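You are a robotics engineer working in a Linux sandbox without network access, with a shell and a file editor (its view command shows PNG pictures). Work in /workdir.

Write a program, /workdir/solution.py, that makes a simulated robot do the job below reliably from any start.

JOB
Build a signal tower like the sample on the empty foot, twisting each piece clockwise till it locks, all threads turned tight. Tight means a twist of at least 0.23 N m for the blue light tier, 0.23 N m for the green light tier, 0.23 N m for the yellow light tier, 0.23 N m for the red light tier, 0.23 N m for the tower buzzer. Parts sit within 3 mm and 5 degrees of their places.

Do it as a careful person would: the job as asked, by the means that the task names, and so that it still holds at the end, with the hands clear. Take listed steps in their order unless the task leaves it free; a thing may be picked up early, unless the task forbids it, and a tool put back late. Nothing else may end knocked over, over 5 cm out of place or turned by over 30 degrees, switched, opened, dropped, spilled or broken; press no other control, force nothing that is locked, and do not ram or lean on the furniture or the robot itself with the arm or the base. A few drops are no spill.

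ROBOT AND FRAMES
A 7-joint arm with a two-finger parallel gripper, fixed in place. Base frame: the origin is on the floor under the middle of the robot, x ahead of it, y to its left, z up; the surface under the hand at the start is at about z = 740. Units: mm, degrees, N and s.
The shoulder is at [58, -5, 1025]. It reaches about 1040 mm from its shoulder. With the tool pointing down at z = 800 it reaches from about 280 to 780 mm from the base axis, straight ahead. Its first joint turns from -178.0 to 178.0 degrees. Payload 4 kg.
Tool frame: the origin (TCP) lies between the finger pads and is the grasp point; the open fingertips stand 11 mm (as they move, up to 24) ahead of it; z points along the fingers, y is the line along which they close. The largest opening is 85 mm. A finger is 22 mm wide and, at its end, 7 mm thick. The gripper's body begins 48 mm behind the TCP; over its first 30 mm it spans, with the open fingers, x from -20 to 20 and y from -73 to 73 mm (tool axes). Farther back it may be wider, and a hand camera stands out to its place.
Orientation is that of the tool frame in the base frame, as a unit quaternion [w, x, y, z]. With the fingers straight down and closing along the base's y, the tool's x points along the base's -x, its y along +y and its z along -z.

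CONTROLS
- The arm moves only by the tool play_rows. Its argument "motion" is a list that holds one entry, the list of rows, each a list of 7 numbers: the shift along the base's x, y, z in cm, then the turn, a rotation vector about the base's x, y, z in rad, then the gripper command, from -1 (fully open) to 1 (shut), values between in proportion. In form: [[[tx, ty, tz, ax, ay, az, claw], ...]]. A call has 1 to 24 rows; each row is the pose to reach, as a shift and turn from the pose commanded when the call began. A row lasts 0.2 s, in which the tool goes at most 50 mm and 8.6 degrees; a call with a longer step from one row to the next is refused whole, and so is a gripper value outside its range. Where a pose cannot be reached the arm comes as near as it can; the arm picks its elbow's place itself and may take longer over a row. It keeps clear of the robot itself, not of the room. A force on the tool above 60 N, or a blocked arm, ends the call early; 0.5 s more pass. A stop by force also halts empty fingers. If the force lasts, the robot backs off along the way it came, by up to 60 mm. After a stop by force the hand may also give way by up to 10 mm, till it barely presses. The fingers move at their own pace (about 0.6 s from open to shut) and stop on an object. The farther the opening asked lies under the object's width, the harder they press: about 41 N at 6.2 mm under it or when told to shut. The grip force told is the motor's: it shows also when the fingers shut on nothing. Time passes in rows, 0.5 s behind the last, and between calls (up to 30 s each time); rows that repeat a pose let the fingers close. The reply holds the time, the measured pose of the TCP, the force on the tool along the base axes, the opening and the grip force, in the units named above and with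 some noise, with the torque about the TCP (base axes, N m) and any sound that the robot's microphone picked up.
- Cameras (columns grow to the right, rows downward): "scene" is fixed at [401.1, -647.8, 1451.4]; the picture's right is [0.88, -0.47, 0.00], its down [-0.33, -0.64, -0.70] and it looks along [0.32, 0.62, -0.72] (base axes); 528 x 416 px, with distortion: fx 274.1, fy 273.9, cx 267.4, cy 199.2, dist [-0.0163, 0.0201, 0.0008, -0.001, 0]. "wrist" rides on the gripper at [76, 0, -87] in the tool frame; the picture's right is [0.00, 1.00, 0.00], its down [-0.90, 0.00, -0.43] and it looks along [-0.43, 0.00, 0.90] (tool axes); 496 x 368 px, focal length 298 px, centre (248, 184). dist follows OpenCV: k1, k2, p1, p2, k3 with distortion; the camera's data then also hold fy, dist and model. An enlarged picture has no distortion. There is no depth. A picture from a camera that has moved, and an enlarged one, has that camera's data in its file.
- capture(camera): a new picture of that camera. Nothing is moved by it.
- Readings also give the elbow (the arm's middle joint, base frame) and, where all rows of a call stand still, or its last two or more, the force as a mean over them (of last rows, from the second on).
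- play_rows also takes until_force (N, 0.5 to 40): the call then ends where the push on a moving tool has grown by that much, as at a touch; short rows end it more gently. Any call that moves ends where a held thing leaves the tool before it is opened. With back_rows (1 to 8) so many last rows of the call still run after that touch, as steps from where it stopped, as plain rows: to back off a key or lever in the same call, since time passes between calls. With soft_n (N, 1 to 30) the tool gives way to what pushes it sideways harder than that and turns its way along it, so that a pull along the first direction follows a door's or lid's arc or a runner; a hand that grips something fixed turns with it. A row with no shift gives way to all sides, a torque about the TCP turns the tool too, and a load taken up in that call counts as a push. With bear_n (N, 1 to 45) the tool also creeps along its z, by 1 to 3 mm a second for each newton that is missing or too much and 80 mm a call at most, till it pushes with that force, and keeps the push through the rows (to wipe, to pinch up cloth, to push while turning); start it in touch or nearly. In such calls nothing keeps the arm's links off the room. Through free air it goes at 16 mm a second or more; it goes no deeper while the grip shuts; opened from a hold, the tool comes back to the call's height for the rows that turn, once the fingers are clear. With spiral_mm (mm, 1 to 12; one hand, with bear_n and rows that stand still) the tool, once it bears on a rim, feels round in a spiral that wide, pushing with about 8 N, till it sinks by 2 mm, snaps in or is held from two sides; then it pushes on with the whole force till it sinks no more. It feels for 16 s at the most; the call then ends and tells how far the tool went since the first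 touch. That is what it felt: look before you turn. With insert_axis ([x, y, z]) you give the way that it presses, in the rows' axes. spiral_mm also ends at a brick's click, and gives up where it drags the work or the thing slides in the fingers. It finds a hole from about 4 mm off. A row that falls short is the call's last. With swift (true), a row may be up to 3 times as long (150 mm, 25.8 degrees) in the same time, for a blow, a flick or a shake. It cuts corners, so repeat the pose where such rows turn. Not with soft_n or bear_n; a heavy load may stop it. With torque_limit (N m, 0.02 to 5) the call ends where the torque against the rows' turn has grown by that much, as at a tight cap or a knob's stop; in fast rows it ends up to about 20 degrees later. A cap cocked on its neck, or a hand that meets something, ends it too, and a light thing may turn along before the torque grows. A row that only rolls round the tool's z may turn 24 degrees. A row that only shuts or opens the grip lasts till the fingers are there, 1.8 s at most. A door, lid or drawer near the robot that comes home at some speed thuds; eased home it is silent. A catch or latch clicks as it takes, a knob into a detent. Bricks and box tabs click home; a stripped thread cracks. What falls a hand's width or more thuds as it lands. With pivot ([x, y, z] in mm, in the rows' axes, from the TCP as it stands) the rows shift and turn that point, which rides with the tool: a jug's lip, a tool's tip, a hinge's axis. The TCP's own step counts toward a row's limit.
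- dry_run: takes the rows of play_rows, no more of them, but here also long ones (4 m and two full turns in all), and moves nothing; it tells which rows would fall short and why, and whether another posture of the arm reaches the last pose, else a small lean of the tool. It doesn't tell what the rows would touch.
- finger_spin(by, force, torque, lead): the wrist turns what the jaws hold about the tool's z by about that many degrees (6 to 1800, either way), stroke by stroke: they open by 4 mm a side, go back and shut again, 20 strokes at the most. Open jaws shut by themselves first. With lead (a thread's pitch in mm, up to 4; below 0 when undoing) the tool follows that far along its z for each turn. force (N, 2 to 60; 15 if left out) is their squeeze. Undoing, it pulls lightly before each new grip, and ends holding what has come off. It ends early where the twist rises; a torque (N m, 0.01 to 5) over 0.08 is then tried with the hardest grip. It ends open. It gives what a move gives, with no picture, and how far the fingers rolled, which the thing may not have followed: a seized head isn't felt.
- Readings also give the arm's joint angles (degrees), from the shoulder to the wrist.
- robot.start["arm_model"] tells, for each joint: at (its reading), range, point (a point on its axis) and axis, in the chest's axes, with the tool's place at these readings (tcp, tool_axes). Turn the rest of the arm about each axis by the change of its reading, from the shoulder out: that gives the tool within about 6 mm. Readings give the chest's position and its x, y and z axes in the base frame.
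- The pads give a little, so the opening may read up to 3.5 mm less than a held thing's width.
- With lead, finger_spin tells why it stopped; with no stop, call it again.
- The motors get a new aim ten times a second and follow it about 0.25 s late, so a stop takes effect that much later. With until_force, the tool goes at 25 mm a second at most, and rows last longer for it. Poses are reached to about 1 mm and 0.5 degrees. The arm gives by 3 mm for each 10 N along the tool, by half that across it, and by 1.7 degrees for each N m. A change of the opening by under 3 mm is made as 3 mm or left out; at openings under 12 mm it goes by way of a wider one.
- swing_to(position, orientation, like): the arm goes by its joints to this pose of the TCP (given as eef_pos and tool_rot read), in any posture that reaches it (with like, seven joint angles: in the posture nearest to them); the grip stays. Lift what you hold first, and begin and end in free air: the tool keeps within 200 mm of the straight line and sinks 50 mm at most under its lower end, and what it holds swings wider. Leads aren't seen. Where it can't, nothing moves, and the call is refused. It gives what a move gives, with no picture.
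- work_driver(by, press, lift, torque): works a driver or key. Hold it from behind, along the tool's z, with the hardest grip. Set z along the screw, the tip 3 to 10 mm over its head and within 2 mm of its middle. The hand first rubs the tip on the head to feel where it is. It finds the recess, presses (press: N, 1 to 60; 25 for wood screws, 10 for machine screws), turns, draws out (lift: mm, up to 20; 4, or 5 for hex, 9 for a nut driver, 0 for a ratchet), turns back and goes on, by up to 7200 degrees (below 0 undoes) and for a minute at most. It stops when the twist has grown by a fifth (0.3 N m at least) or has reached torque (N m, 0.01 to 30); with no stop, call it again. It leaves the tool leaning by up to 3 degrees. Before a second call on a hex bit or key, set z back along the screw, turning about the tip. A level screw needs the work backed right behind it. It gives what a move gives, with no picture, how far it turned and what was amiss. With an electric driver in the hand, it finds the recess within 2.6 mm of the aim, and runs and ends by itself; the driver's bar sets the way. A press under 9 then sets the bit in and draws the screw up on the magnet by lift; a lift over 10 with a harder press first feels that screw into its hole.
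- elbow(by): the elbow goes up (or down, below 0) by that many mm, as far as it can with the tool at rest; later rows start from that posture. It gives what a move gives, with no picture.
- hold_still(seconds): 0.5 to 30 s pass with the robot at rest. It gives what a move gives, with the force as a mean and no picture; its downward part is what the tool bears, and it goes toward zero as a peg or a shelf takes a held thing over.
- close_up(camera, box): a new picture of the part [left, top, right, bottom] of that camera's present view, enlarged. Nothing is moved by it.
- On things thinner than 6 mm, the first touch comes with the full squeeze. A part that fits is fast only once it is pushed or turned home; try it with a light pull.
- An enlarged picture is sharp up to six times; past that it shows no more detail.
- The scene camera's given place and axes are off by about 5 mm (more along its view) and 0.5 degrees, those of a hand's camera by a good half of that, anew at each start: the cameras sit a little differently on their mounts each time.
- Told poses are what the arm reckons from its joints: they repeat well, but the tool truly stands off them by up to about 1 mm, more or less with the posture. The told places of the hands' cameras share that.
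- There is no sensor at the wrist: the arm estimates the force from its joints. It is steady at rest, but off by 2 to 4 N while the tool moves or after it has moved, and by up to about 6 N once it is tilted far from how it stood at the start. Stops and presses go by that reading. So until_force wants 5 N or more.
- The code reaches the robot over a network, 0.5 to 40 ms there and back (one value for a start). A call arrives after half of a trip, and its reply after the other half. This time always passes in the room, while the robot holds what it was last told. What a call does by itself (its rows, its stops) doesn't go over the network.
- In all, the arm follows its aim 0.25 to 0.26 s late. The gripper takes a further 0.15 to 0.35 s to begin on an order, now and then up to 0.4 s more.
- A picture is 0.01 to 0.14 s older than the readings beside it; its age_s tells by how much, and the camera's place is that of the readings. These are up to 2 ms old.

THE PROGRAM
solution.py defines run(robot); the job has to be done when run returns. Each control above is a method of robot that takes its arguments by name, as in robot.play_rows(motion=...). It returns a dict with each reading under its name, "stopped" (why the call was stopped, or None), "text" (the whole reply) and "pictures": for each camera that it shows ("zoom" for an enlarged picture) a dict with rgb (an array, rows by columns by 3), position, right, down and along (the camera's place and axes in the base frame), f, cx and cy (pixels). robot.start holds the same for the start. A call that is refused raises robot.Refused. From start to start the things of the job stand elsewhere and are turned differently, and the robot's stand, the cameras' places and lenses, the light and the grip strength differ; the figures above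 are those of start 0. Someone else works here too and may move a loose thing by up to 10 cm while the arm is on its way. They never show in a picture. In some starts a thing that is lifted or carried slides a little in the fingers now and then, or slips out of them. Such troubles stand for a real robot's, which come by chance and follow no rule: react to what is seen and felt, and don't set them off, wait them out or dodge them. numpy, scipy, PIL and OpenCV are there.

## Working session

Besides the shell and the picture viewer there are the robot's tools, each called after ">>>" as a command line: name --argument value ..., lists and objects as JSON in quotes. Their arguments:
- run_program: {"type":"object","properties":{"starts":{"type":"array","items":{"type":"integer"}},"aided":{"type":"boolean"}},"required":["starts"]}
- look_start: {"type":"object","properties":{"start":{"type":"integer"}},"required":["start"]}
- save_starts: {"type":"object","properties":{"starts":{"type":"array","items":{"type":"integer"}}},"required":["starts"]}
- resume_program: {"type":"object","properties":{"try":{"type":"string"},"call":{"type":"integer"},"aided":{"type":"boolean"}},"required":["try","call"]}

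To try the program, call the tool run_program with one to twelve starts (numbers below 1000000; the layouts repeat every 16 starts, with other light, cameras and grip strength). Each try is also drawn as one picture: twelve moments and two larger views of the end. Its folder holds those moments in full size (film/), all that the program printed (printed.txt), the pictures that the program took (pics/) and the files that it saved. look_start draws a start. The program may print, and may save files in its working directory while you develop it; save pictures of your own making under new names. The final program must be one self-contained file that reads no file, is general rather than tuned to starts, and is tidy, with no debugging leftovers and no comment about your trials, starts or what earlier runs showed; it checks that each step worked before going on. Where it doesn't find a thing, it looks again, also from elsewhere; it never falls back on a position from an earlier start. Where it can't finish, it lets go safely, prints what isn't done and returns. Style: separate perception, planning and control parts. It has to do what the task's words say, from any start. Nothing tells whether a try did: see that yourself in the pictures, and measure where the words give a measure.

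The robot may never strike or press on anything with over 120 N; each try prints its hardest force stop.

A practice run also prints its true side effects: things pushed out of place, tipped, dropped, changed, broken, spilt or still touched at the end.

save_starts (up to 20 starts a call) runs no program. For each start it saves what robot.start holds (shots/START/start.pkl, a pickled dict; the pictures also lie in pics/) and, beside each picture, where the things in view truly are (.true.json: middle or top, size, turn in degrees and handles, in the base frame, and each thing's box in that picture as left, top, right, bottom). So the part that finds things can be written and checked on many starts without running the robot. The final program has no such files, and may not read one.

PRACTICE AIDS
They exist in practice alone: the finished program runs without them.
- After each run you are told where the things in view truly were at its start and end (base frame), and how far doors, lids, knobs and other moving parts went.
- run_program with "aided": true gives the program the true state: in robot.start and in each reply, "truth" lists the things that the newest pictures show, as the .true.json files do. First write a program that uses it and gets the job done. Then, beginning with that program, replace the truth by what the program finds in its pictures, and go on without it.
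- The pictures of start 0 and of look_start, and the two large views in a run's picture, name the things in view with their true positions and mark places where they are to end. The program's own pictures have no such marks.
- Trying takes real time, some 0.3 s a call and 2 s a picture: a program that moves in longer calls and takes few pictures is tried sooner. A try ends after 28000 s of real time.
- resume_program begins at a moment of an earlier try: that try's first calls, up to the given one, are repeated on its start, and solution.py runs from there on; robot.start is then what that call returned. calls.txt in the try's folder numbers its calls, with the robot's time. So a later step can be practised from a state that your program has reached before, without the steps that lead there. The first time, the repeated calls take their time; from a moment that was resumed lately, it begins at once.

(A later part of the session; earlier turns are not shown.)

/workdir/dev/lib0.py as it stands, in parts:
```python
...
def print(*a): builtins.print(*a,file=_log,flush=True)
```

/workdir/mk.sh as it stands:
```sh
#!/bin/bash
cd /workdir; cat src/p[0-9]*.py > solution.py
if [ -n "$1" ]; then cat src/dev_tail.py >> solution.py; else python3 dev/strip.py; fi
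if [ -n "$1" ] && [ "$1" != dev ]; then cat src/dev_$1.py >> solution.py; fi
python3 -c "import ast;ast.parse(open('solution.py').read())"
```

View /workdir/runs/032_start2001/film.png

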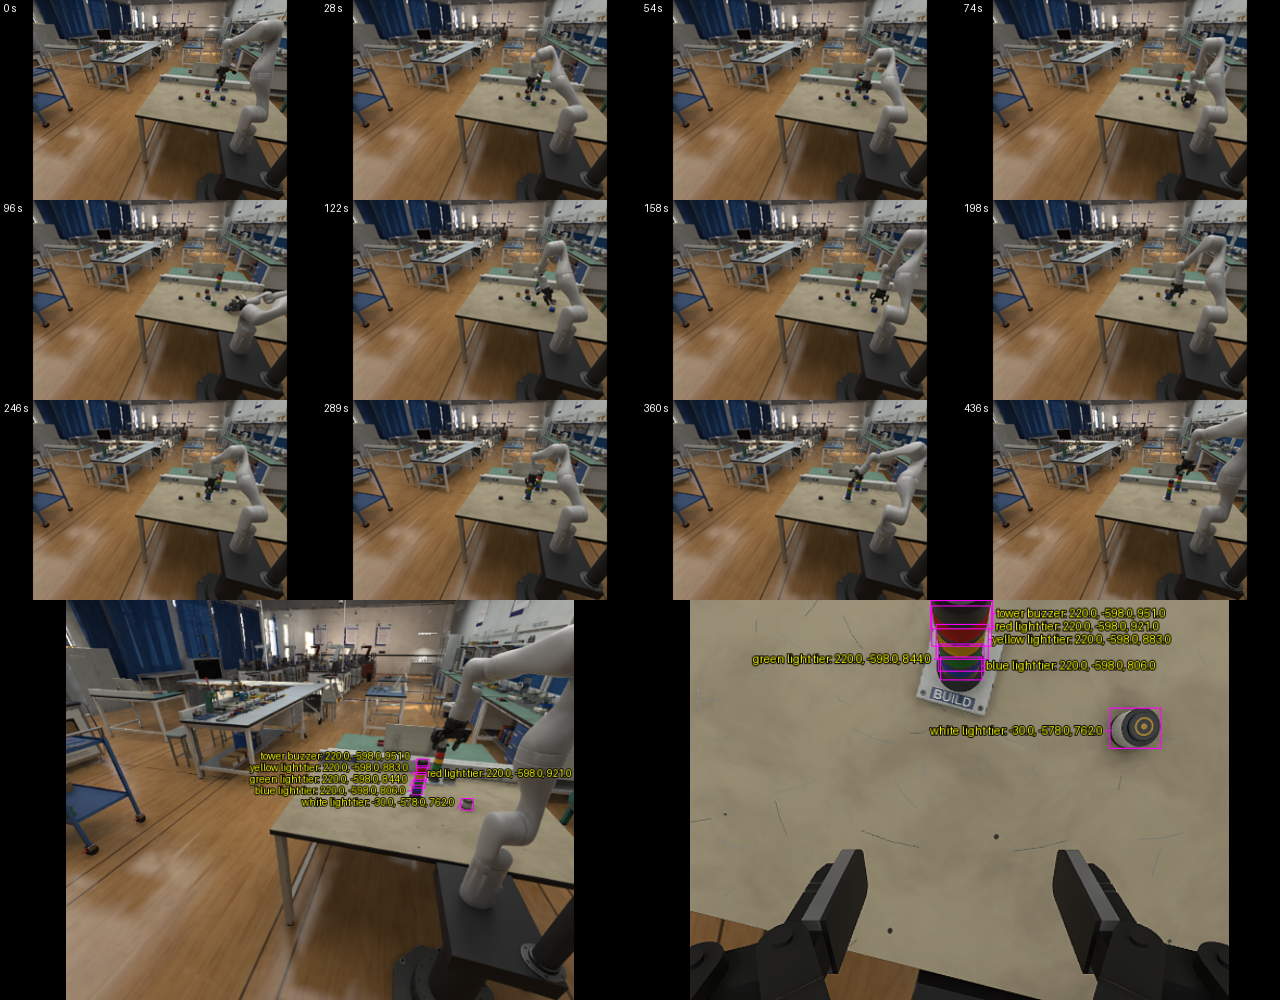

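View /workdir/runs/032_start2009/film.png

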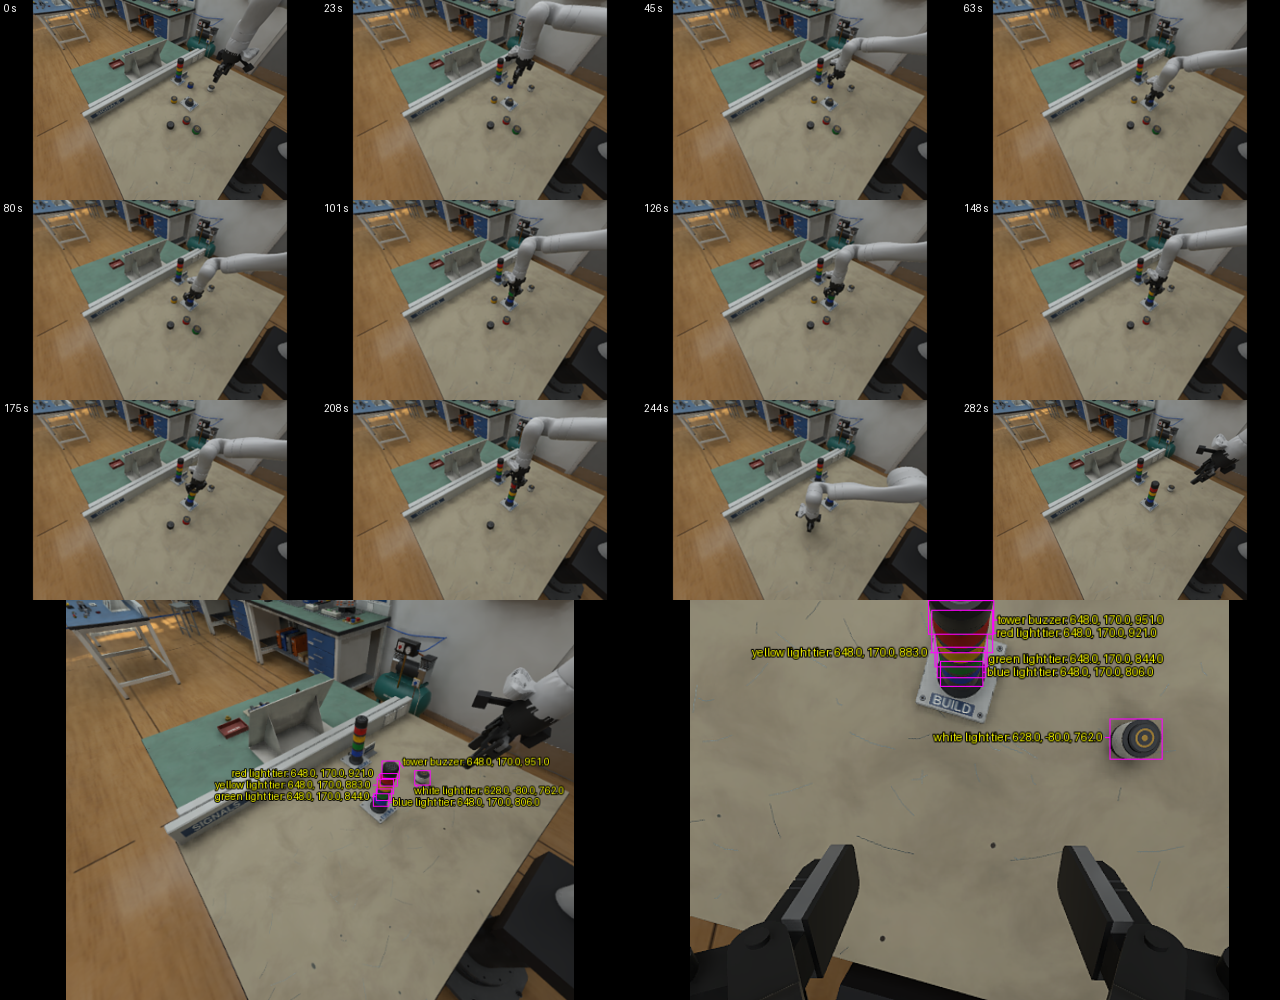

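```bash
cd /workdir && cp solution.py dev/solution_final_b.py && ls runs/032_start2001 && cat runs/032_start2001/printed.txt && sed -n 1,200p runs/032_start2001/calls.txt | cut -c1-220
```

```text
calls.txt
film
film.png
pics
printed.txt
solution.py
Setback with the blue piece: stopped in row 6: the held thing left the tool; the commanded pose is now the measured one.
Setback with the blue piece: stopped in row 6: the held thing left the tool; the commanded pose is now the measured one.
The tower is built and tight: blue, green, yellow, red, buzzer
1 1.7 s play_rows
2 1.7 s close_up
3 8.0 s swing_to
4 9.3 s play_rows
5 9.3 s capture
6 9.5 s close_up
7 9.6 s close_up
8 9.6 s close_up
9 9.7 s close_up
10 9.7 s close_up
11 9.7 s close_up
12 9.8 s close_up
13 9.8 s close_up
14 12.0 s play_rows
15 12.0 s capture
16 12.0 s close_up
17 15.2 s play_rows
18 15.2 s capture
19 15.2 s close_up
20 15.3 s close_up
21 15.3 s close_up
22 18.1 s play_rows
23 18.1 s capture
24 18.1 s close_up
25 18.2 s close_up
26 20.7 s play_rows
27 20.7 s close_up
28 25.7 s play_rows
29 25.7 s close_up
30 28.0 s play_rows
31 28.0 s close_up
32 31.8 s play_rows
33 31.8 s close_up
34 35.5 s play_rows
35 35.5 s close_up
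36 37.9 s play_rows
37 37.9 s close_up
38 42.6 s play_rows
39 42.6 s close_up
40 43.6 s play_rows
41 43.6 s close_up
42 46.6 s play_rows
43 48.6 s play_rows
44 48.6 s close_up
45 50.2 s play_rows
46 51.5 s play_rows
47 53.6 s play_rows
48 54.8 s play_rows
49 56.9 s play_rows
50 56.9 s capture
51 56.9 s close_up
52 60.5 s play_rows
53 60.5 s close_up
54 61.6 s play_rows
55 61.6 s close_up
56 64.5 s play_rows
57 66.2 s play_rows
58 69.7 s play_rows
59 73.7 s play_rows
60 75.3 s play_rows
61 76.5 s play_rows
62 78.8 s play_rows
63 78.8 s close_up
64 79.9 s play_rows
65 79.9 s close_up
66 83.0 s play_rows
67 84.7 s play_rows
68 90.0 s play_rows
69 91.9 s play_rows
70 95.9 s play_rows
71 97.6 s play_rows
72 98.5 s play_rows
73 103.8 s play_rows
74 104.5 s play_rows
75 104.5 s close_up
76 105.5 s play_rows
77 105.5 s close_up
78 108.4 s play_rows
79 110.3 s play_rows
80 110.3 s close_up
81 111.8 s play_rows
82 113.1 s play_rows
83 115.2 s play_rows
84 116.3 s play_rows
85 118.2 s play_rows
86 118.2 s capture
87 118.3 s close_up
88 122.4 s play_rows
89 122.4 s close_up
90 128.0 s play_rows
91 129.5 s play_rows
92 129.5 s close_up
93 130.6 s play_rows
94 130.6 s close_up
95 133.5 s play_rows
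96 135.4 s play_rows
97 140.7 s play_rows
98 145.6 s play_rows
99 149.7 s play_rows
100 151.4 s play_rows
101 152.5 s play_rows
102 157.9 s play_rows
103 158.6 s play_rows
104 158.6 s close_up
105 159.5 s play_rows
106 159.5 s close_up
107 162.3 s play_rows
108 164.0 s play_rows
109 164.0 s close_up
110 168.7 s play_rows
111 168.7 s close_up
112 169.9 s play_rows
113 169.9 s close_up
114 171.6 s play_rows
115 171.6 s close_up
116 175.9 s play_rows
117 176.8 s play_rows
118 177.7 s play_rows
119 178.6 s play_rows
120 179.6 s play_rows
121 180.4 s play_rows
122 181.4 s play_rows
123 182.3 s play_rows
124 183.3 s play_rows
125 184.3 s hold_still
126 185.3 s hold_still
127 186.3 s hold_still
128 186.3 s close_up
129 188.0 s play_rows
130 189.0 s hold_still
131 190.1 s hold_still
132 191.1 s hold_still
133 192.4 s play_rows
134 193.5 s play_rows
135 196.4 s play_rows
136 196.4 s close_up
137 198.3 s play_rows
138 198.3 s close_up
139 199.3 s play_rows
140 199.3 s close_up
141 202.2 s play_rows
142 203.9 s play_rows
143 203.9 s close_up
144 208.5 s play_rows
145 208.5 s close_up
146 209.4 s play_rows
147 209.4 s close_up
148 211.1 s play_rows
149 211.1 s close_up
150 215.4 s play_rows
151 216.3 s play_rows
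152 217.2 s play_rows
153 218.1 s play_rows
154 219.1 s play_rows
155 219.9 s play_rows
156 220.9 s play_rows
157 221.8 s play_rows
158 222.7 s play_rows
159 223.6 s play_rows
160 224.5 s play_rows
161 225.4 s play_rows
162 226.3 s play_rows
163 227.2 s play_rows
164 228.1 s play_rows
165 229.0 s play_rows
166 229.9 s play_rows
167 230.8 s play_rows
168 231.8 s play_rows
169 232.7 s play_rows
170 233.6 s play_rows
171 234.5 s play_rows
172 235.4 s play_rows
173 236.3 s play_rows
174 237.2 s play_rows
175 238.1 s play_rows
176 239.0 s play_rows
177 239.9 s play_rows
178 240.8 s play_rows
179 241.7 s play_rows
180 242.7 s play_rows
181 243.7 s hold_still
182 244.7 s hold_still
183 245.7 s hold_still
184 245.7 s close_up
185 247.4 s play_rows
186 248.4 s hold_still
187 249.4 s hold_still
188 250.4 s hold_still
189 251.8 s play_rows
190 252.8 s play_rows
191 256.2 s play_rows
192 256.2 s close_up
193 258.4 s play_rows
194 258.4 s close_up
195 259.3 s play_rows
196 259.3 s close_up
197 262.0 s play_rows
198 263.9 s play_rows
199 263.9 s close_up
200 267.7 s play_rows
```

```bash
cd /workdir && ls runs/032_start2001/film && python -c "
from PIL import Image
import glob
fs=sorted(glob.glob('runs/032_start2001/film/*'))
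print([(f,Image.open(f).size) for f in fs])
im=Image.open(fs[4]); w,h=im.size
im.crop((int(w*.45),int(h*.25),w,int(h*.85))).resize((int(w*.55*3.5),int(h*.6*3.5)),Image.LANCZOS).save('/tmp/f96.png')
"
```

```text
00_0s.png
01_28s.png
02_54s.png
03_74s.png
04_96s.png
05_122s.png
06_158s.png
07_198s.png
08_246s.png
09_289s.png
10_360s.png
11_436s.png
[('runs/032_start2001/film/00_0s.png', (640, 400)), ('runs/032_start2001/film/01_28s.png', (640, 400)), ('runs/032_start2001/film/02_54s.png', (640, 400)), ('runs/032_start2001/film/03_74s.png', (640, 400)), ('runs/032_start2001/film/04_96s.png', (640, 400)), ('runs/032_start2001/film/05_122s.png', (640, 400)), ('runs/032_start2001/film/06_158s.png', (640, 400)), ('runs/032_start2001/film/07_198s.png', (640, 400)), ('runs/032_start2001/film/08_246s.png', (640, 400)), ('runs/032_start2001/film/09_289s.png', (640, 400)), ('runs/032_start2001/film/10_360s.png', (640, 400)), ('runs/032_start2001/film/11_436s.png', (640, 400))]
```

View /tmp/f96.png

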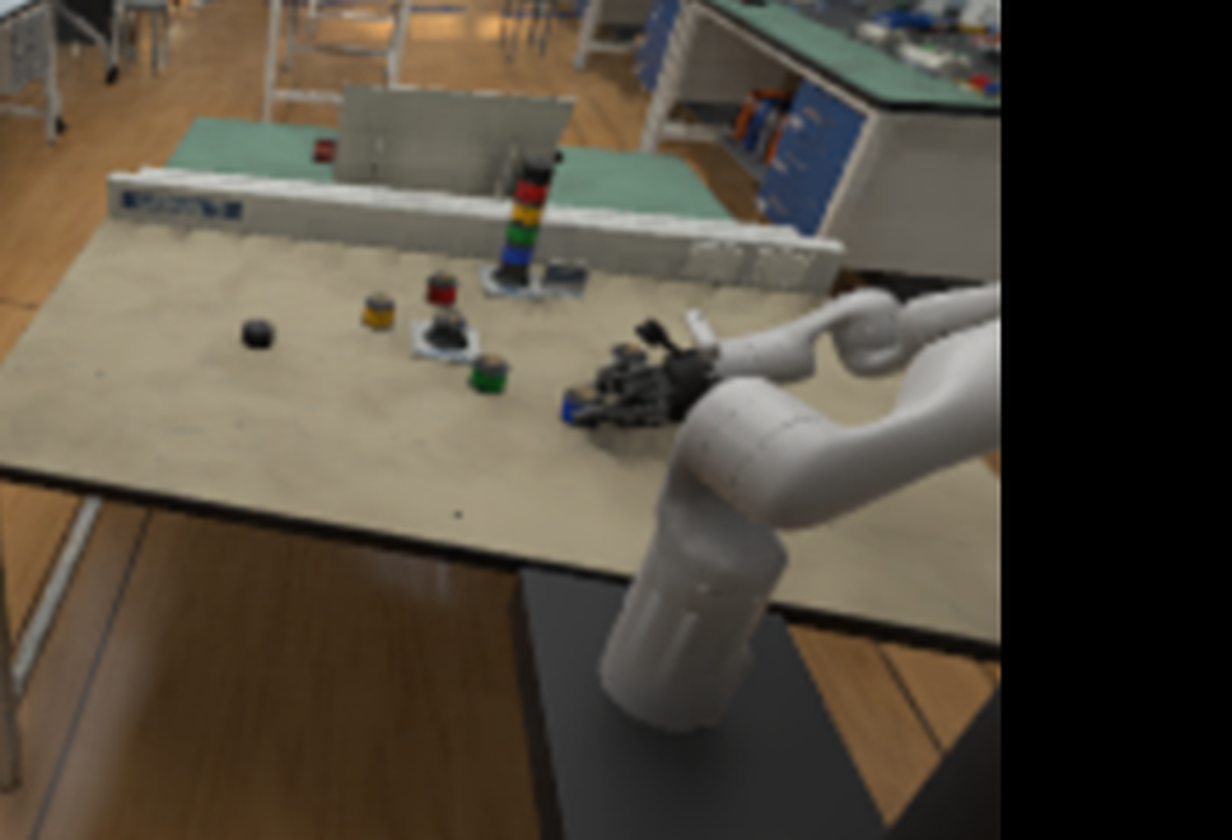

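>>> run_program --starts '[3005,3006,3007,3008,3009,3010,3011,3012,3013,3014,3015,3016]' --aided false

```text
start 3005: the program ran to its end; ended at 278 s after 229 calls; force stops 0; side effects: none; picture: runs/033_start3005/film.png
truly, at the start (base frame, mm): blue light tier middle [610.0, -234.0, 762.0], turned -180.0 degrees; green light tier middle [789.0, 57.0, 762.0], turned -79.0 degrees; yellow light tier middle [872.0, -93.0, 762.0], turned -39.0 degrees; red light tier middle [639.0, 61.0, 762.0], turned -174.0 degrees; tower buzzer middle [571.0, -108.0, 754.0], turned 62.0 degrees; white light tier middle [678.0, -330.0, 762.0], turned -90.0 degrees
truly, at the end (base frame, mm): blue light tier middle [698.0, -80.0, 806.0], turned 162.0 degrees; green light tier middle [698.0, -80.0, 844.0], turned -126.0 degrees; yellow light tier middle [698.0, -80.0, 883.0], turned -44.0 degrees; red light tier middle [698.0, -80.0, 921.0], turned 153.0 degrees; tower buzzer middle [698.0, -80.0, 951.0], turned 32.0 degrees
The tower is built and tight: blue, green, yellow, red, buzzer

start 3006: the program ran to its end; ended at 254 s after 220 calls; force stops 0; side effects: none; picture: runs/033_start3006/film.png
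truly, at the start (base frame, mm): blue light tier middle [111.0, -542.0, 762.0], turned 79.0 degrees; green light tier middle [384.0, -605.0, 762.0], turned 151.0 degrees; yellow light tier middle [0.0, -660.0, 762.0], turned 58.0 degrees; red light tier middle [351.0, -775.0, 762.0], turned -162.0 degrees; tower buzzer middle [507.0, -532.0, 754.0], turned -98.0 degrees
truly, at the end (base frame, mm): blue light tier middle [170.0, -648.0, 806.0], turned 33.0 degrees; green light tier middle [170.0, -648.0, 844.0], turned 98.0 degrees; yellow light tier middle [170.0, -648.0, 883.0], turned 8.0 degrees; red light tier middle [170.0, -648.0, 921.0], turned 152.0 degrees; tower buzzer middle [170.0, -648.0, 951.0], turned -163.0 degrees; white light tier middle [-80.0, -628.0, 762.0], turned 180.0 degrees
The tower is built and tight: blue, green, yellow, red, buzzer

start 3007: the program ran to its end; ended at 414 s after 374 calls; force stops 0; side effects: none; picture: runs/033_start3007/film.png
truly, at the start (base frame, mm): blue light tier middle [719.0, -286.0, 762.0], turned 48.0 degrees; green light tier middle [877.0, -54.0, 762.0], turned -49.0 degrees; yellow light tier middle [498.0, -67.0, 762.0], turned -13.0 degrees; red light tier middle [781.0, 83.0, 762.0], turned -118.0 degrees; tower buzzer middle [487.0, 195.0, 754.0], turned 109.0 degrees; white light tier middle [628.0, -330.0, 762.0], turned -90.0 degrees
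truly, at the end (base frame, mm): blue light tier middle [648.0, -80.0, 806.0], turned 29.0 degrees; green light tier middle [648.0, -80.0, 844.0], turned -53.0 degrees; yellow light tier middle [648.0, -80.0, 883.0], turned -46.0 degrees; red light tier middle [648.0, -80.0, 921.0], turned -167.0 degrees; tower buzzer middle [648.0, -80.0, 951.0], turned 42.0 degrees
The tower is built and tight: blue, green, yellow, red, buzzer

start 3008: the program ran to its end; ended at 298 s after 254 calls; force stops 0; side effects: none; picture: runs/033_start3008/film.png
truly, at the start (base frame, mm): blue light tier middle [566.0, -130.0, 762.0], turned 157.0 degrees; green light tier middle [608.0, 119.0, 762.0], turned 22.0 degrees; yellow light tier middle [666.0, -373.0, 762.0], turned 163.0 degrees; red light tier middle [716.0, 66.0, 762.0], turned 69.0 degrees; tower buzzer middle [784.0, -12.0, 754.0], turned -173.0 degrees; white light tier middle [628.0, -280.0, 762.0], turned -90.0 degrees
truly, at the end (base frame, mm): blue light tier middle [648.0, -30.0, 806.0], turned 78.0 degrees; green light tier middle [648.0, -30.0, 844.0], turned -27.0 degrees; yellow light tier middle [648.0, -30.0, 883.0], turned 154.0 degrees; red light tier middle [648.0, -30.0, 921.0], turned -20.0 degrees; tower buzzer middle [648.0, -30.0, 951.0], turned 86.0 degrees; white light tier middle [628.0, -280.0, 762.0], turned -90.0 degrees
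Setback with the blue piece: stopped in row 5: the held thing left the tool; the commanded pose is now the measured one.
Setback with the buzzer piece: stopped in row 20: the held thing left the tool; the commanded pose is now the measured one.
The tower is built and tight: blue, green, yellow, red, buzzer

start 3009: the program ran to its end; ended at 339 s after 305 calls; force stops 0; side effects: none; picture: runs/033_start3009/film.png
truly, at the start (base frame, mm): blue light tier middle [64.0, -631.0, 762.0], turned 92.0 degrees; green light tier middle [167.0, -494.0, 762.0], turned 114.0 degrees; yellow light tier middle [322.0, -640.0, 762.0], turned -140.0 degrees; red light tier middle [221.0, -746.0, 762.0], turned 145.0 degrees; tower buzzer middle [503.0, -532.0, 754.0], turned -157.0 degrees
truly, at the end (base frame, mm): blue light tier middle [220.0, -598.0, 806.0], turned 117.0 degrees; green light tier middle [220.0, -598.0, 844.0], turned -8.0 degrees; yellow light tier middle [220.0, -598.0, 883.0], turned 127.0 degrees; red light tier middle [220.0, -598.0, 921.0], turned 112.0 degrees; tower buzzer middle [220.0, -598.0, 951.0], turned 133.0 degrees; white light tier middle [-30.0, -578.0, 762.0], turned 180.0 degrees
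The tower is built and tight: blue, green, yellow, red, buzzer

start 3010: the program ran to its end; ended at 293 s after 252 calls; force stops 0; side effects: none; picture: runs/033_start3010/film.png
truly, at the start (base frame, mm): blue light tier middle [437.0, 5.0, 762.0], turned -180.0 degrees; green light tier middle [745.0, -15.0, 762.0], turned -12.0 degrees; yellow light tier middle [616.0, -87.0, 762.0], turned -119.0 degrees; red light tier middle [540.0, 112.0, 762.0], turned 63.0 degrees; tower buzzer middle [632.0, 344.0, 754.0], turned -122.0 degrees; white light tier middle [628.0, -180.0, 762.0], turned -90.0 degrees
truly, at the end (base frame, mm): blue light tier middle [648.0, 70.0, 806.0], turned 131.0 degrees; green light tier middle [648.0, 70.0, 844.0], turned 6.0 degrees; yellow light tier middle [648.0, 70.0, 883.0], turned -109.0 degrees; red light tier middle [648.0, 70.0, 921.0], turned -112.0 degrees; tower buzzer middle [648.0, 70.0, 951.0], turned 179.0 degrees; white light tier middle [628.0, -180.0, 762.0], turned -90.0 degrees
The tower is built and tight: blue, green, yellow, red, buzzer

start 3011: the program ran to its end; ended at 270 s after 230 calls; force stops 0; side effects: none; picture: runs/033_start3011/film.png
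truly, at the start (base frame, mm): blue light tier middle [690.0, -56.0, 762.0], turned 83.0 degrees; green light tier middle [511.0, -31.0, 762.0], turned 146.0 degrees; yellow light tier middle [584.0, 210.0, 762.0], turned -165.0 degrees; red light tier middle [773.0, -88.0, 762.0], turned 73.0 degrees; tower buzzer middle [776.0, 77.0, 754.0], turned 50.0 degrees
truly, at the end (base frame, mm): blue light tier middle [648.0, 70.0, 806.0], turned 148.0 degrees; green light tier middle [648.0, 70.0, 844.0], turned 121.0 degrees; yellow light tier middle [648.0, 70.0, 883.0], turned 144.0 degrees; red light tier middle [648.0, 70.0, 921.0], turned 36.0 degrees; tower buzzer middle [648.0, 70.0, 951.0], turned 15.0 degrees; white light tier middle [628.0, -180.0, 762.0], turned -90.0 degrees
The tower is built and tight: blue, green, yellow, red, buzzer

start 3012: the program ran to its end; ended at 267 s after 214 calls; force stops 0; side effects: none; picture: runs/033_start3012/film.png
truly, at the start (base frame, mm): blue light tier middle [785.0, 34.0, 762.0], turned 157.0 degrees; green light tier middle [694.0, -182.0, 762.0], turned -52.0 degrees; yellow light tier middle [611.0, -128.0, 762.0], turned -81.0 degrees; red light tier middle [877.0, 160.0, 762.0], turned 47.0 degrees; tower buzzer middle [654.0, 285.0, 754.0], turned 40.0 degrees
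truly, at the end (base frame, mm): blue light tier middle [648.0, -30.0, 806.0], turned 110.0 degrees; green light tier middle [648.0, -30.0, 844.0], turned -74.0 degrees; yellow light tier middle [648.0, -30.0, 883.0], turned -2.0 degrees; red light tier middle [648.0, -30.0, 921.0], turned -4.0 degrees; tower buzzer middle [648.0, -30.0, 951.0], turned -26.0 degrees; white light tier middle [628.0, -280.0, 762.0], turned -90.0 degrees
The tower is built and tight: blue, green, yellow, red, buzzer

start 3013: the program ran to its end; ended at 282 s after 235 calls; force stops 0; side effects: none; picture: runs/033_start3013/film.png
truly, at the start (base frame, mm): blue light tier middle [684.0, -74.0, 762.0], turned -152.0 degrees; green light tier middle [772.0, 100.0, 762.0], turned 2.0 degrees; yellow light tier middle [487.0, 12.0, 762.0], turned -96.0 degrees; red light tier middle [597.0, 208.0, 762.0], turned -41.0 degrees; tower buzzer middle [570.0, 331.0, 754.0], turned 15.0 degrees
truly, at the end (base frame, mm): blue light tier middle [648.0, 70.0, 806.0], turned 178.0 degrees; green light tier middle [648.0, 70.0, 844.0], turned -34.0 degrees; yellow light tier middle [648.0, 70.0, 883.0], turned -126.0 degrees; red light tier middle [648.0, 70.0, 921.0], turned -44.0 degrees; tower buzzer middle [648.0, 70.0, 951.0], turned -45.0 degrees; white light tier middle [628.0, -180.0, 762.0], turned -90.0 degrees
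The tower is built and tight: blue, green, yellow, red, buzzer

start 3014: the program ran to its end; ended at 286 s after 243 calls; force stops 0; side effects: none; picture: runs/033_start3014/film.png
truly, at the start (base frame, mm): blue light tier middle [839.0, -224.0, 762.0], turned -69.0 degrees; green light tier middle [684.0, 146.0, 762.0], turned -15.0 degrees; yellow light tier middle [719.0, -143.0, 762.0], turned 124.0 degrees; red light tier middle [607.0, 183.0, 762.0], turned 11.0 degrees; tower buzzer middle [489.0, 244.0, 754.0], turned -25.0 degrees
truly, at the end (base frame, mm): blue light tier middle [698.0, 20.0, 806.0], turned -86.0 degrees; green light tier middle [698.0, 20.0, 844.0], turned 17.0 degrees; yellow light tier middle [698.0, 20.0, 883.0], turned 68.0 degrees; red light tier middle [698.0, 20.0, 921.0], turned -44.0 degrees; tower buzzer middle [698.0, 20.0, 951.0], turned -88.0 degrees
Setback with the red piece: stopped in row 5: the held thing left the tool; the commanded pose is now the measured one.
The tower is built and tight: blue, green, yellow, red, buzzer

start 3015: the program ran to its end; ended at 269 s after 219 calls; force stops 0; side effects: none; picture: runs/033_start3015/film.png
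truly, at the start (base frame, mm): blue light tier middle [77.0, -479.0, 762.0], turned -64.0 degrees; green light tier middle [322.0, -682.0, 762.0], turned 34.0 degrees; yellow light tier middle [8.0, -583.0, 762.0], turned -1.0 degrees; red light tier middle [128.0, -753.0, 762.0], turned 149.0 degrees; tower buzzer middle [442.0, -592.0, 754.0], turned 96.0 degrees; white light tier middle [-130.0, -578.0, 762.0], turned 180.0 degrees
truly, at the end (base frame, mm): blue light tier middle [120.0, -598.0, 806.0], turned -96.0 degrees; green light tier middle [120.0, -598.0, 844.0], turned -17.0 degrees; yellow light tier middle [120.0, -598.0, 883.0], turned 65.0 degrees; red light tier middle [120.0, -598.0, 921.0], turned 114.0 degrees; tower buzzer middle [120.0, -598.0, 951.0], turned 33.0 degrees; white light tier middle [-130.0, -578.0, 762.0], turned 180.0 degrees
The tower is built and tight: blue, green, yellow, red, buzzer

start 3016: the program ran to its end; ended at 280 s after 221 calls; force stops 0; side effects: none; picture: runs/033_start3016/film.png
truly, at the start (base frame, mm): blue light tier middle [664.0, -137.0, 762.0], turned -91.0 degrees; green light tier middle [631.0, 228.0, 762.0], turned 40.0 degrees; yellow light tier middle [576.0, -130.0, 762.0], turned 17.0 degrees; red light tier middle [736.0, -188.0, 762.0], turned -178.0 degrees; tower buzzer middle [788.0, 180.0, 754.0], turned -19.0 degrees; white light tier middle [628.0, -280.0, 762.0], turned -90.0 degrees
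truly, at the end (base frame, mm): blue light tier middle [648.0, -30.0, 806.0], turned -55.0 degrees; green light tier middle [648.0, -30.0, 844.0], turned -20.0 degrees; yellow light tier middle [648.0, -30.0, 883.0], turned 83.0 degrees; red light tier middle [648.0, -30.0, 921.0], turned 160.0 degrees; tower buzzer middle [648.0, -30.0, 951.0], turned -71.0 degrees; white light tier middle [628.0, -280.0, 762.0], turned -90.0 degrees
The tower is built and tight: blue, green, yellow, red, buzzer
```

>>> run_program --starts '[47113,47114,47115,47116,47117,47118,47119,47120,47121,47122,47123,47124]' --aided false

```text
start 47113: the program ran to its end; ended at 269 s after 230 calls; force stops 0; side effects: none; picture: runs/034_start47113/film.png
truly, at the start (base frame, mm): blue light tier middle [765.0, 23.0, 762.0], turned 109.0 degrees; green light tier middle [475.0, 302.0, 762.0], turned 95.0 degrees; yellow light tier middle [742.0, 242.0, 762.0], turned -22.0 degrees; red light tier middle [562.0, 300.0, 762.0], turned 103.0 degrees; tower buzzer middle [608.0, 404.0, 754.0], turned 9.0 degrees
truly, at the end (base frame, mm): blue light tier middle [648.0, 170.0, 806.0], turned 88.0 degrees; green light tier middle [648.0, 170.0, 844.0], turned 39.0 degrees; yellow light tier middle [648.0, 170.0, 883.0], turned -53.0 degrees; red light tier middle [648.0, 170.0, 921.0], turned 59.0 degrees; tower buzzer middle [648.0, 170.0, 951.0], turned -52.0 degrees; white light tier middle [628.0, -80.0, 762.0], turned -90.0 degrees
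The tower is built and tight: blue, green, yellow, red, buzzer

start 47114: the program ran to its end; ended at 282 s after 244 calls; force stops 0; side effects: none; picture: runs/034_start47114/film.png
truly, at the start (base frame, mm): blue light tier middle [640.0, -107.0, 762.0], turned -71.0 degrees; green light tier middle [567.0, 177.0, 762.0], turned 167.0 degrees; yellow light tier middle [535.0, 4.0, 762.0], turned -43.0 degrees; red light tier middle [742.0, -86.0, 762.0], turned 113.0 degrees; tower buzzer middle [690.0, 137.0, 754.0], turned 40.0 degrees; white light tier middle [628.0, -230.0, 762.0], turned -90.0 degrees
truly, at the end (base frame, mm): blue light tier middle [648.0, 20.0, 806.0], turned -170.0 degrees; green light tier middle [648.0, 20.0, 844.0], turned 114.0 degrees; yellow light tier middle [648.0, 20.0, 883.0], turned -77.0 degrees; red light tier middle [648.0, 20.0, 921.0], turned 91.0 degrees; tower buzzer middle [648.0, 20.0, 951.0], turned -50.0 degrees; white light tier middle [628.0, -230.0, 762.0], turned -90.0 degrees
The tower is built and tight: blue, green, yellow, red, buzzer

start 47115: the program ran to its end; ended at 252 s after 210 calls; force stops 0; side effects: none; picture: runs/034_start47115/film.png
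truly, at the start (base frame, mm): blue light tier middle [847.0, -90.0, 762.0], turned -114.0 degrees; green light tier middle [754.0, 121.0, 762.0], turned 107.0 degrees; yellow light tier middle [572.0, 39.0, 762.0], turned 19.0 degrees; red light tier middle [614.0, -274.0, 762.0], turned 25.0 degrees; tower buzzer middle [730.0, -49.0, 754.0], turned -175.0 degrees
truly, at the end (base frame, mm): blue light tier middle [648.0, -130.0, 806.0], turned -155.0 degrees; green light tier middle [648.0, -130.0, 844.0], turned 51.0 degrees; yellow light tier middle [648.0, -130.0, 883.0], turned -33.0 degrees; red light tier middle [648.0, -130.0, 921.0], turned 34.0 degrees; tower buzzer middle [648.0, -130.0, 951.0], turned 97.0 degrees
The tower is built and tight: blue, green, yellow, red, buzzer

start 47116: the program ran to its end; ended at 286 s after 243 calls; force stops 0; side effects: none; picture: runs/034_start47116/film.png
truly, at the start (base frame, mm): blue light tier middle [445.0, -138.0, 762.0], turned 114.0 degrees; green light tier middle [694.0, 137.0, 762.0], turned -118.0 degrees; yellow light tier middle [750.0, -303.0, 762.0], turned -102.0 degrees; red light tier middle [786.0, 5.0, 762.0], turned 83.0 degrees; tower buzzer middle [476.0, 81.0, 754.0], turned -40.0 degrees; white light tier middle [628.0, -280.0, 762.0], turned -90.0 degrees
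truly, at the end (base frame, mm): blue light tier middle [648.0, -30.0, 806.0], turned 100.0 degrees; green light tier middle [648.0, -30.0, 844.0], turned -169.0 degrees; yellow light tier middle [648.0, -30.0, 883.0], turned -117.0 degrees; red light tier middle [648.0, -30.0, 921.0], turned 42.0 degrees; tower buzzer middle [648.0, -30.0, 951.0], turned -90.0 degrees; white light tier middle [628.0, -280.0, 762.0], turned -90.0 degrees
The tower is built and tight: blue, green, yellow, red, buzzer

start 47117: the program ran to its end; ended at 264 s after 223 calls; force stops 0; side effects: none; picture: runs/034_start47117/film.png
truly, at the start (base frame, mm): blue light tier middle [610.0, -234.0, 762.0], turned -180.0 degrees; green light tier middle [789.0, 57.0, 762.0], turned -79.0 degrees; yellow light tier middle [872.0, -93.0, 762.0], turned -39.0 degrees; red light tier middle [639.0, 61.0, 762.0], turned -174.0 degrees; tower buzzer middle [571.0, -108.0, 754.0], turned 62.0 degrees; white light tier middle [678.0, -330.0, 762.0], turned -90.0 degrees
truly, at the end (base frame, mm): blue light tier middle [698.0, -80.0, 806.0], turned 161.0 degrees; green light tier middle [698.0, -80.0, 844.0], turned -127.0 degrees; yellow light tier middle [698.0, -80.0, 883.0], turned -44.0 degrees; red light tier middle [698.0, -80.0, 921.0], turned 138.0 degrees; tower buzzer middle [698.0, -80.0, 951.0], turned 33.0 degrees
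The tower is built and tight: blue, green, yellow, red, buzzer

start 47118: the program ran to its end; ended at 269 s after 235 calls; force stops 0; side effects: none; picture: runs/034_start47118/film.png
truly, at the start (base frame, mm): blue light tier middle [111.0, -542.0, 762.0], turned 79.0 degrees; green light tier middle [384.0, -605.0, 762.0], turned 151.0 degrees; yellow light tier middle [0.0, -660.0, 762.0], turned 58.0 degrees; red light tier middle [351.0, -775.0, 762.0], turned -162.0 degrees; tower buzzer middle [507.0, -532.0, 754.0], turned -98.0 degrees
truly, at the end (base frame, mm): blue light tier middle [170.0, -648.0, 806.0], turned 32.0 degrees; green light tier middle [170.0, -648.0, 844.0], turned 104.0 degrees; yellow light tier middle [170.0, -648.0, 883.0], turned 8.0 degrees; red light tier middle [170.0, -648.0, 921.0], turned 153.0 degrees; tower buzzer middle [170.0, -648.0, 951.0], turned -163.0 degrees; white light tier middle [-80.0, -628.0, 762.0], turned 180.0 degrees
The tower is built and tight: blue, green, yellow, red, buzzer

start 47119: the program ran to its end; ended at 302 s after 263 calls; force stops 0; side effects: none; picture: runs/034_start47119/film.png
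truly, at the start (base frame, mm): blue light tier middle [719.0, -286.0, 762.0], turned 48.0 degrees; green light tier middle [877.0, -54.0, 762.0], turned -49.0 degrees; yellow light tier middle [498.0, -67.0, 762.0], turned -13.0 degrees; red light tier middle [781.0, 83.0, 762.0], turned -118.0 degrees; tower buzzer middle [487.0, 195.0, 754.0], turned 109.0 degrees; white light tier middle [628.0, -330.0, 762.0], turned -90.0 degrees
truly, at the end (base frame, mm): blue light tier middle [648.0, -80.0, 806.0], turned 12.0 degrees; green light tier middle [648.0, -80.0, 844.0], turned -58.0 degrees; yellow light tier middle [648.0, -80.0, 883.0], turned -47.0 degrees; red light tier middle [648.0, -80.0, 921.0], turned -167.0 degrees; tower buzzer middle [648.0, -80.0, 951.0], turned 42.0 degrees
The tower is built and tight: blue, green, yellow, red, buzzer

start 47120: the program ran to its end; ended at 257 s after 224 calls; force stops 0; side effects: none; picture: runs/034_start47120/film.png
truly, at the start (base frame, mm): blue light tier middle [566.0, -130.0, 762.0], turned 157.0 degrees; green light tier middle [608.0, 119.0, 762.0], turned 22.0 degrees; yellow light tier middle [666.0, -373.0, 762.0], turned 163.0 degrees; red light tier middle [716.0, 67.0, 762.0], turned 69.0 degrees; tower buzzer middle [784.0, -12.0, 754.0], turned -173.0 degrees; white light tier middle [628.0, -280.0, 762.0], turned -90.0 degrees
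truly, at the end (base frame, mm): blue light tier middle [648.0, -30.0, 806.0], turned 87.0 degrees; green light tier middle [648.0, -30.0, 844.0], turned -27.0 degrees; yellow light tier middle [648.0, -30.0, 883.0], turned 157.0 degrees; red light tier middle [648.0, -30.0, 921.0], turned -19.0 degrees; tower buzzer middle [648.0, -30.0, 951.0], turned 150.0 degrees; white light tier middle [628.0, -280.0, 762.0], turned -90.0 degrees
The tower is built and tight: blue, green, yellow, red, buzzer

start 47121: the program ran to its end; ended at 315 s after 247 calls; force stops 0; side effects: none; picture: runs/034_start47121/film.png
truly, at the start (base frame, mm): blue light tier middle [65.0, -631.0, 762.0], turned 92.0 degrees; green light tier middle [168.0, -494.0, 762.0], turned 114.0 degrees; yellow light tier middle [323.0, -639.0, 762.0], turned -140.0 degrees; red light tier middle [222.0, -746.0, 762.0], turned 145.0 degrees; tower buzzer middle [503.0, -532.0, 754.0], turned -157.0 degrees; white light tier middle [-30.0, -578.0, 762.0], turned 180.0 degrees
truly, at the end (base frame, mm): blue light tier middle [220.0, -598.0, 806.0], turned 56.0 degrees; green light tier middle [220.0, -598.0, 844.0], turned 14.0 degrees; yellow light tier middle [220.0, -598.0, 883.0], turned 132.0 degrees; red light tier middle [220.0, -598.0, 921.0], turned 108.0 degrees; tower buzzer middle [220.0, -598.0, 951.0], turned 146.0 degrees; white light tier middle [-30.0, -578.0, 762.0], turned 180.0 degrees
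Setback with the green piece: stopped in row 7: the held thing left the tool; the commanded pose is now the measured one.
The tower is built and tight: blue, green, yellow, red, buzzer

start 47122: the program ran to its end; ended at 370 s after 335 calls; force stops 0; side effects: none; picture: runs/034_start47122/film.png
truly, at the start (base frame, mm): blue light tier middle [437.0, 5.0, 762.0], turned -180.0 degrees; green light tier middle [745.0, -15.0, 762.0], turned -12.0 degrees; yellow light tier middle [616.0, -87.0, 762.0], turned -119.0 degrees; red light tier middle [540.0, 112.0, 762.0], turned 63.0 degrees; tower buzzer middle [632.0, 344.0, 754.0], turned -122.0 degrees
truly, at the end (base frame, mm): blue light tier middle [648.0, 70.0, 806.0], turned 92.0 degrees; green light tier middle [648.0, 70.0, 844.0], turned 6.0 degrees; yellow light tier middle [648.0, 70.0, 883.0], turned -167.0 degrees; red light tier middle [648.0, 70.0, 921.0], turned -113.0 degrees; tower buzzer middle [648.0, 70.0, 951.0], turned 179.0 degrees; white light tier middle [628.0, -180.0, 762.0], turned -90.0 degrees
The tower is built and tight: blue, green, yellow, red, buzzer

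start 47123: the program ran to its end; ended at 265 s after 218 calls; force stops 0; side effects: none; picture: runs/034_start47123/film.png
truly, at the start (base frame, mm): blue light tier middle [690.0, -56.0, 762.0], turned 83.0 degrees; green light tier middle [511.0, -31.0, 762.0], turned 146.0 degrees; yellow light tier middle [584.0, 210.0, 762.0], turned -165.0 degrees; red light tier middle [773.0, -88.0, 762.0], turned 73.0 degrees; tower buzzer middle [776.0, 78.0, 754.0], turned 50.0 degrees; white light tier middle [628.0, -180.0, 762.0], turned -90.0 degrees
truly, at the end (base frame, mm): blue light tier middle [648.0, 70.0, 806.0], turned 104.0 degrees; green light tier middle [648.0, 70.0, 844.0], turned 121.0 degrees; yellow light tier middle [648.0, 70.0, 883.0], turned 144.0 degrees; red light tier middle [648.0, 70.0, 921.0], turned 36.0 degrees; tower buzzer middle [648.0, 70.0, 951.0], turned 15.0 degrees; white light tier middle [628.0, -180.0, 762.0], turned -90.0 degrees
The tower is built and tight: blue, green, yellow, red, buzzer

start 47124: the program ran to its end; ended at 268 s after 221 calls; force stops 0; side effects: none; picture: runs/034_start47124/film.png
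truly, at the start (base frame, mm): blue light tier middle [785.0, 34.0, 762.0], turned 157.0 degrees; green light tier middle [694.0, -182.0, 762.0], turned -52.0 degrees; yellow light tier middle [611.0, -128.0, 762.0], turned -81.0 degrees; red light tier middle [877.0, 159.0, 762.0], turned 47.0 degrees; tower buzzer middle [654.0, 285.0, 754.0], turned 40.0 degrees
truly, at the end (base frame, mm): blue light tier middle [648.0, -30.0, 806.0], turned 115.0 degrees; green light tier middle [648.0, -30.0, 844.0], turned -74.0 degrees; yellow light tier middle [648.0, -30.0, 883.0], turned -1.0 degrees; red light tier middle [648.0, -30.0, 921.0], turned -3.0 degrees; tower buzzer middle [648.0, -30.0, 951.0], turned -24.0 degrees; white light tier middle [628.0, -280.0, 762.0], turned -90.0 degrees
The tower is built and tight: blue, green, yellow, red, buzzer
```

```bash
cd /workdir && cmp solution.py runs/034_start47124/solution.py && echo same && ./mk.sh dev && cat dev/sum.sh && cat src/dev_tail.py
```

```text
same
#!/bin/bash
# summary of a run number
for d in $(ls -d /workdir/runs/$1_start* | sort -t t -k3 -n); do echo "== $(basename $d) $(grep -v '^$' $d/printed.txt | tail -1 | cut -c1-110) | $(tail -1 $d/log.txt) | $(grep '^twist' $d/log.txt | awk '{printf "%s/%s ",$3,$4}')"; grep -E "TROUBLE|!!|not there|not on|blocked|put down|Error|DROP|replan|truth.*, [1-9][0-9]+\)|placed .* False" $d/log.txt | uniq | cut -c1-${2:-130}; done


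np.set_printoptions(precision=1, suppress=True, linewidth=200)
_log = open("log.txt", "w")
_joints = open("joints.txt", "w")
def note(*words):
    print(*words, file=_log, flush=True)

class _Spy:
    def __init__(s, r): s._r = r; s.n = 0; s.seen = {}; s.grip = 0
    def __getattr__(s, k):
        v = getattr(s._r, k)
        if k in ("start", "Refused"): return v
        def call(**kw):
            o = v(**kw); s.n += 1
            extra = [x for x in o["text"].split("\n") if any(w in x.lower() for w in ("sound", "thud", "click", "crack", "short", "left", "heard"))]
            if (o.get("stopped") and "as much as was asked" not in o["stopped"]) or extra:
                note("   !!", s.n, k, o.get("eef_pos"), o.get("opening"), o.get("stopped"), extra)
            if "joint angles" in o: s.grip = max(getattr(s, "grip", 0) if "grip" in s.__dict__ else 0, o["gripper_force"])
            if k in ("play_rows", "swing_to"): print(s.n, k, *o["eef_pos"], *o["tool_rot"], *o["joint angles"], *o["elbow"], file=_joints, flush=True)
            for t in o.get("truth") or []:
                key = t["name"].split()[0][:3] if "tier" in t["name"] else "buz"
                val = (*map(int, t["centre"]), int(t["yaw"]), t["tilt"])
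                old = s.seen.get(key)
                if old is None or max(abs(a - b) for a, b in zip(old[:3] + old[4:], val[:3] + val[4:])) > 1 or abs(old[3] - val[3]) > 25:
                    s.seen[key] = val; note("      truth", s.n, key, val)
            return o
        return call
_run = run
def run(robot):
    import traceback
    spy = _Spy(robot)
    try:
        _run(spy)
    except Exception:
        note(traceback.format_exc()); print(traceback.format_exc()[-300:])
    note("grip force", spy.grip, "calls", spy.n)
```

>>> run_program --starts '[3007,3009,47122,47119]' --aided true

```text
start 3007: the program ran to its end; ended at 314 s after 274 calls; force stops 0; side effects: none; picture: runs/035_start3007/film.png
truly, at the start (base frame, mm): blue light tier middle [719.0, -286.0, 762.0], turned 48.0 degrees; green light tier middle [877.0, -54.0, 762.0], turned -49.0 degrees; yellow light tier middle [498.0, -67.0, 762.0], turned -13.0 degrees; red light tier middle [781.0, 83.0, 762.0], turned -118.0 degrees; tower buzzer middle [487.0, 195.0, 754.0], turned 109.0 degrees; white light tier middle [628.0, -330.0, 762.0], turned -90.0 degrees
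truly, at the end (base frame, mm): blue light tier middle [648.0, -80.0, 806.0], turned 29.0 degrees; green light tier middle [648.0, -80.0, 844.0], turned -88.0 degrees; yellow light tier middle [648.0, -80.0, 883.0], turned -47.0 degrees; red light tier middle [648.0, -80.0, 921.0], turned -168.0 degrees; tower buzzer middle [648.0, -80.0, 951.0], turned 43.0 degrees
The tower is built and tight: blue, green, yellow, red, buzzer

start 3009: the program ran to its end; ended at 398 s after 315 calls; force stops 0; side effects: none; picture: runs/035_start3009/film.png
truly, at the start (base frame, mm): blue light tier middle [64.0, -631.0, 762.0], turned 92.0 degrees; green light tier middle [167.0, -494.0, 762.0], turned 114.0 degrees; yellow light tier middle [322.0, -640.0, 762.0], turned -140.0 degrees; red light tier middle [221.0, -746.0, 762.0], turned 145.0 degrees; tower buzzer middle [503.0, -532.0, 754.0], turned -157.0 degrees
truly, at the end (base frame, mm): blue light tier middle [220.0, -598.0, 806.0], turned 74.0 degrees; green light tier middle [220.0, -598.0, 844.0], turned 62.0 degrees; yellow light tier middle [220.0, -598.0, 883.0], turned 132.0 degrees; red light tier middle [220.0, -598.0, 921.0], turned -76.0 degrees; tower buzzer middle [220.0, -598.0, 951.0], turned 144.0 degrees; white light tier middle [-30.0, -578.0, 762.0], turned 180.0 degrees
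Setback with the red piece: stopped in row 9: the held thing left the tool; the commanded pose is now the measured one.
The tower is built and tight: blue, green, yellow, red, buzzer

start 47122: the program ran to its end; ended at 277 s after 229 calls; force stops 0; side effects: none; picture: runs/035_start47122/film.png
truly, at the start (base frame, mm): blue light tier middle [437.0, 5.0, 762.0], turned -180.0 degrees; green light tier middle [745.0, -15.0, 762.0], turned -12.0 degrees; yellow light tier middle [616.0, -87.0, 762.0], turned -119.0 degrees; red light tier middle [540.0, 112.0, 762.0], turned 63.0 degrees; tower buzzer middle [632.0, 344.0, 754.0], turned -122.0 degrees
truly, at the end (base frame, mm): blue light tier middle [648.0, 70.0, 806.0], turned 161.0 degrees; green light tier middle [648.0, 70.0, 844.0], turned 5.0 degrees; yellow light tier middle [648.0, 70.0, 883.0], turned -109.0 degrees; red light tier middle [648.0, 70.0, 921.0], turned -113.0 degrees; tower buzzer middle [648.0, 70.0, 951.0], turned 179.0 degrees; white light tier middle [628.0, -180.0, 762.0], turned -90.0 degrees
The tower is built and tight: blue, green, yellow, red, buzzer

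start 47119: the program ran to its end; ended at 263 s after 222 calls; force stops 0; side effects: none; picture: runs/035_start47119/film.png
truly, at the start (base frame, mm): blue light tier middle [719.0, -286.0, 762.0], turned 48.0 degrees; green light tier middle [877.0, -54.0, 762.0], turned -49.0 degrees; yellow light tier middle [498.0, -67.0, 762.0], turned -13.0 degrees; red light tier middle [781.0, 83.0, 762.0], turned -118.0 degrees; tower buzzer middle [487.0, 195.0, 754.0], turned 109.0 degrees; white light tier middle [628.0, -330.0, 762.0], turned -90.0 degrees
truly, at the end (base frame, mm): blue light tier middle [648.0, -80.0, 806.0], turned 29.0 degrees; green light tier middle [648.0, -80.0, 844.0], turned -56.0 degrees; yellow light tier middle [648.0, -80.0, 883.0], turned -47.0 degrees; red light tier middle [648.0, -80.0, 921.0], turned -167.0 degrees; tower buzzer middle [648.0, -80.0, 951.0], turned 38.0 degrees
The tower is built and tight: blue, green, yellow, red, buzzer
```

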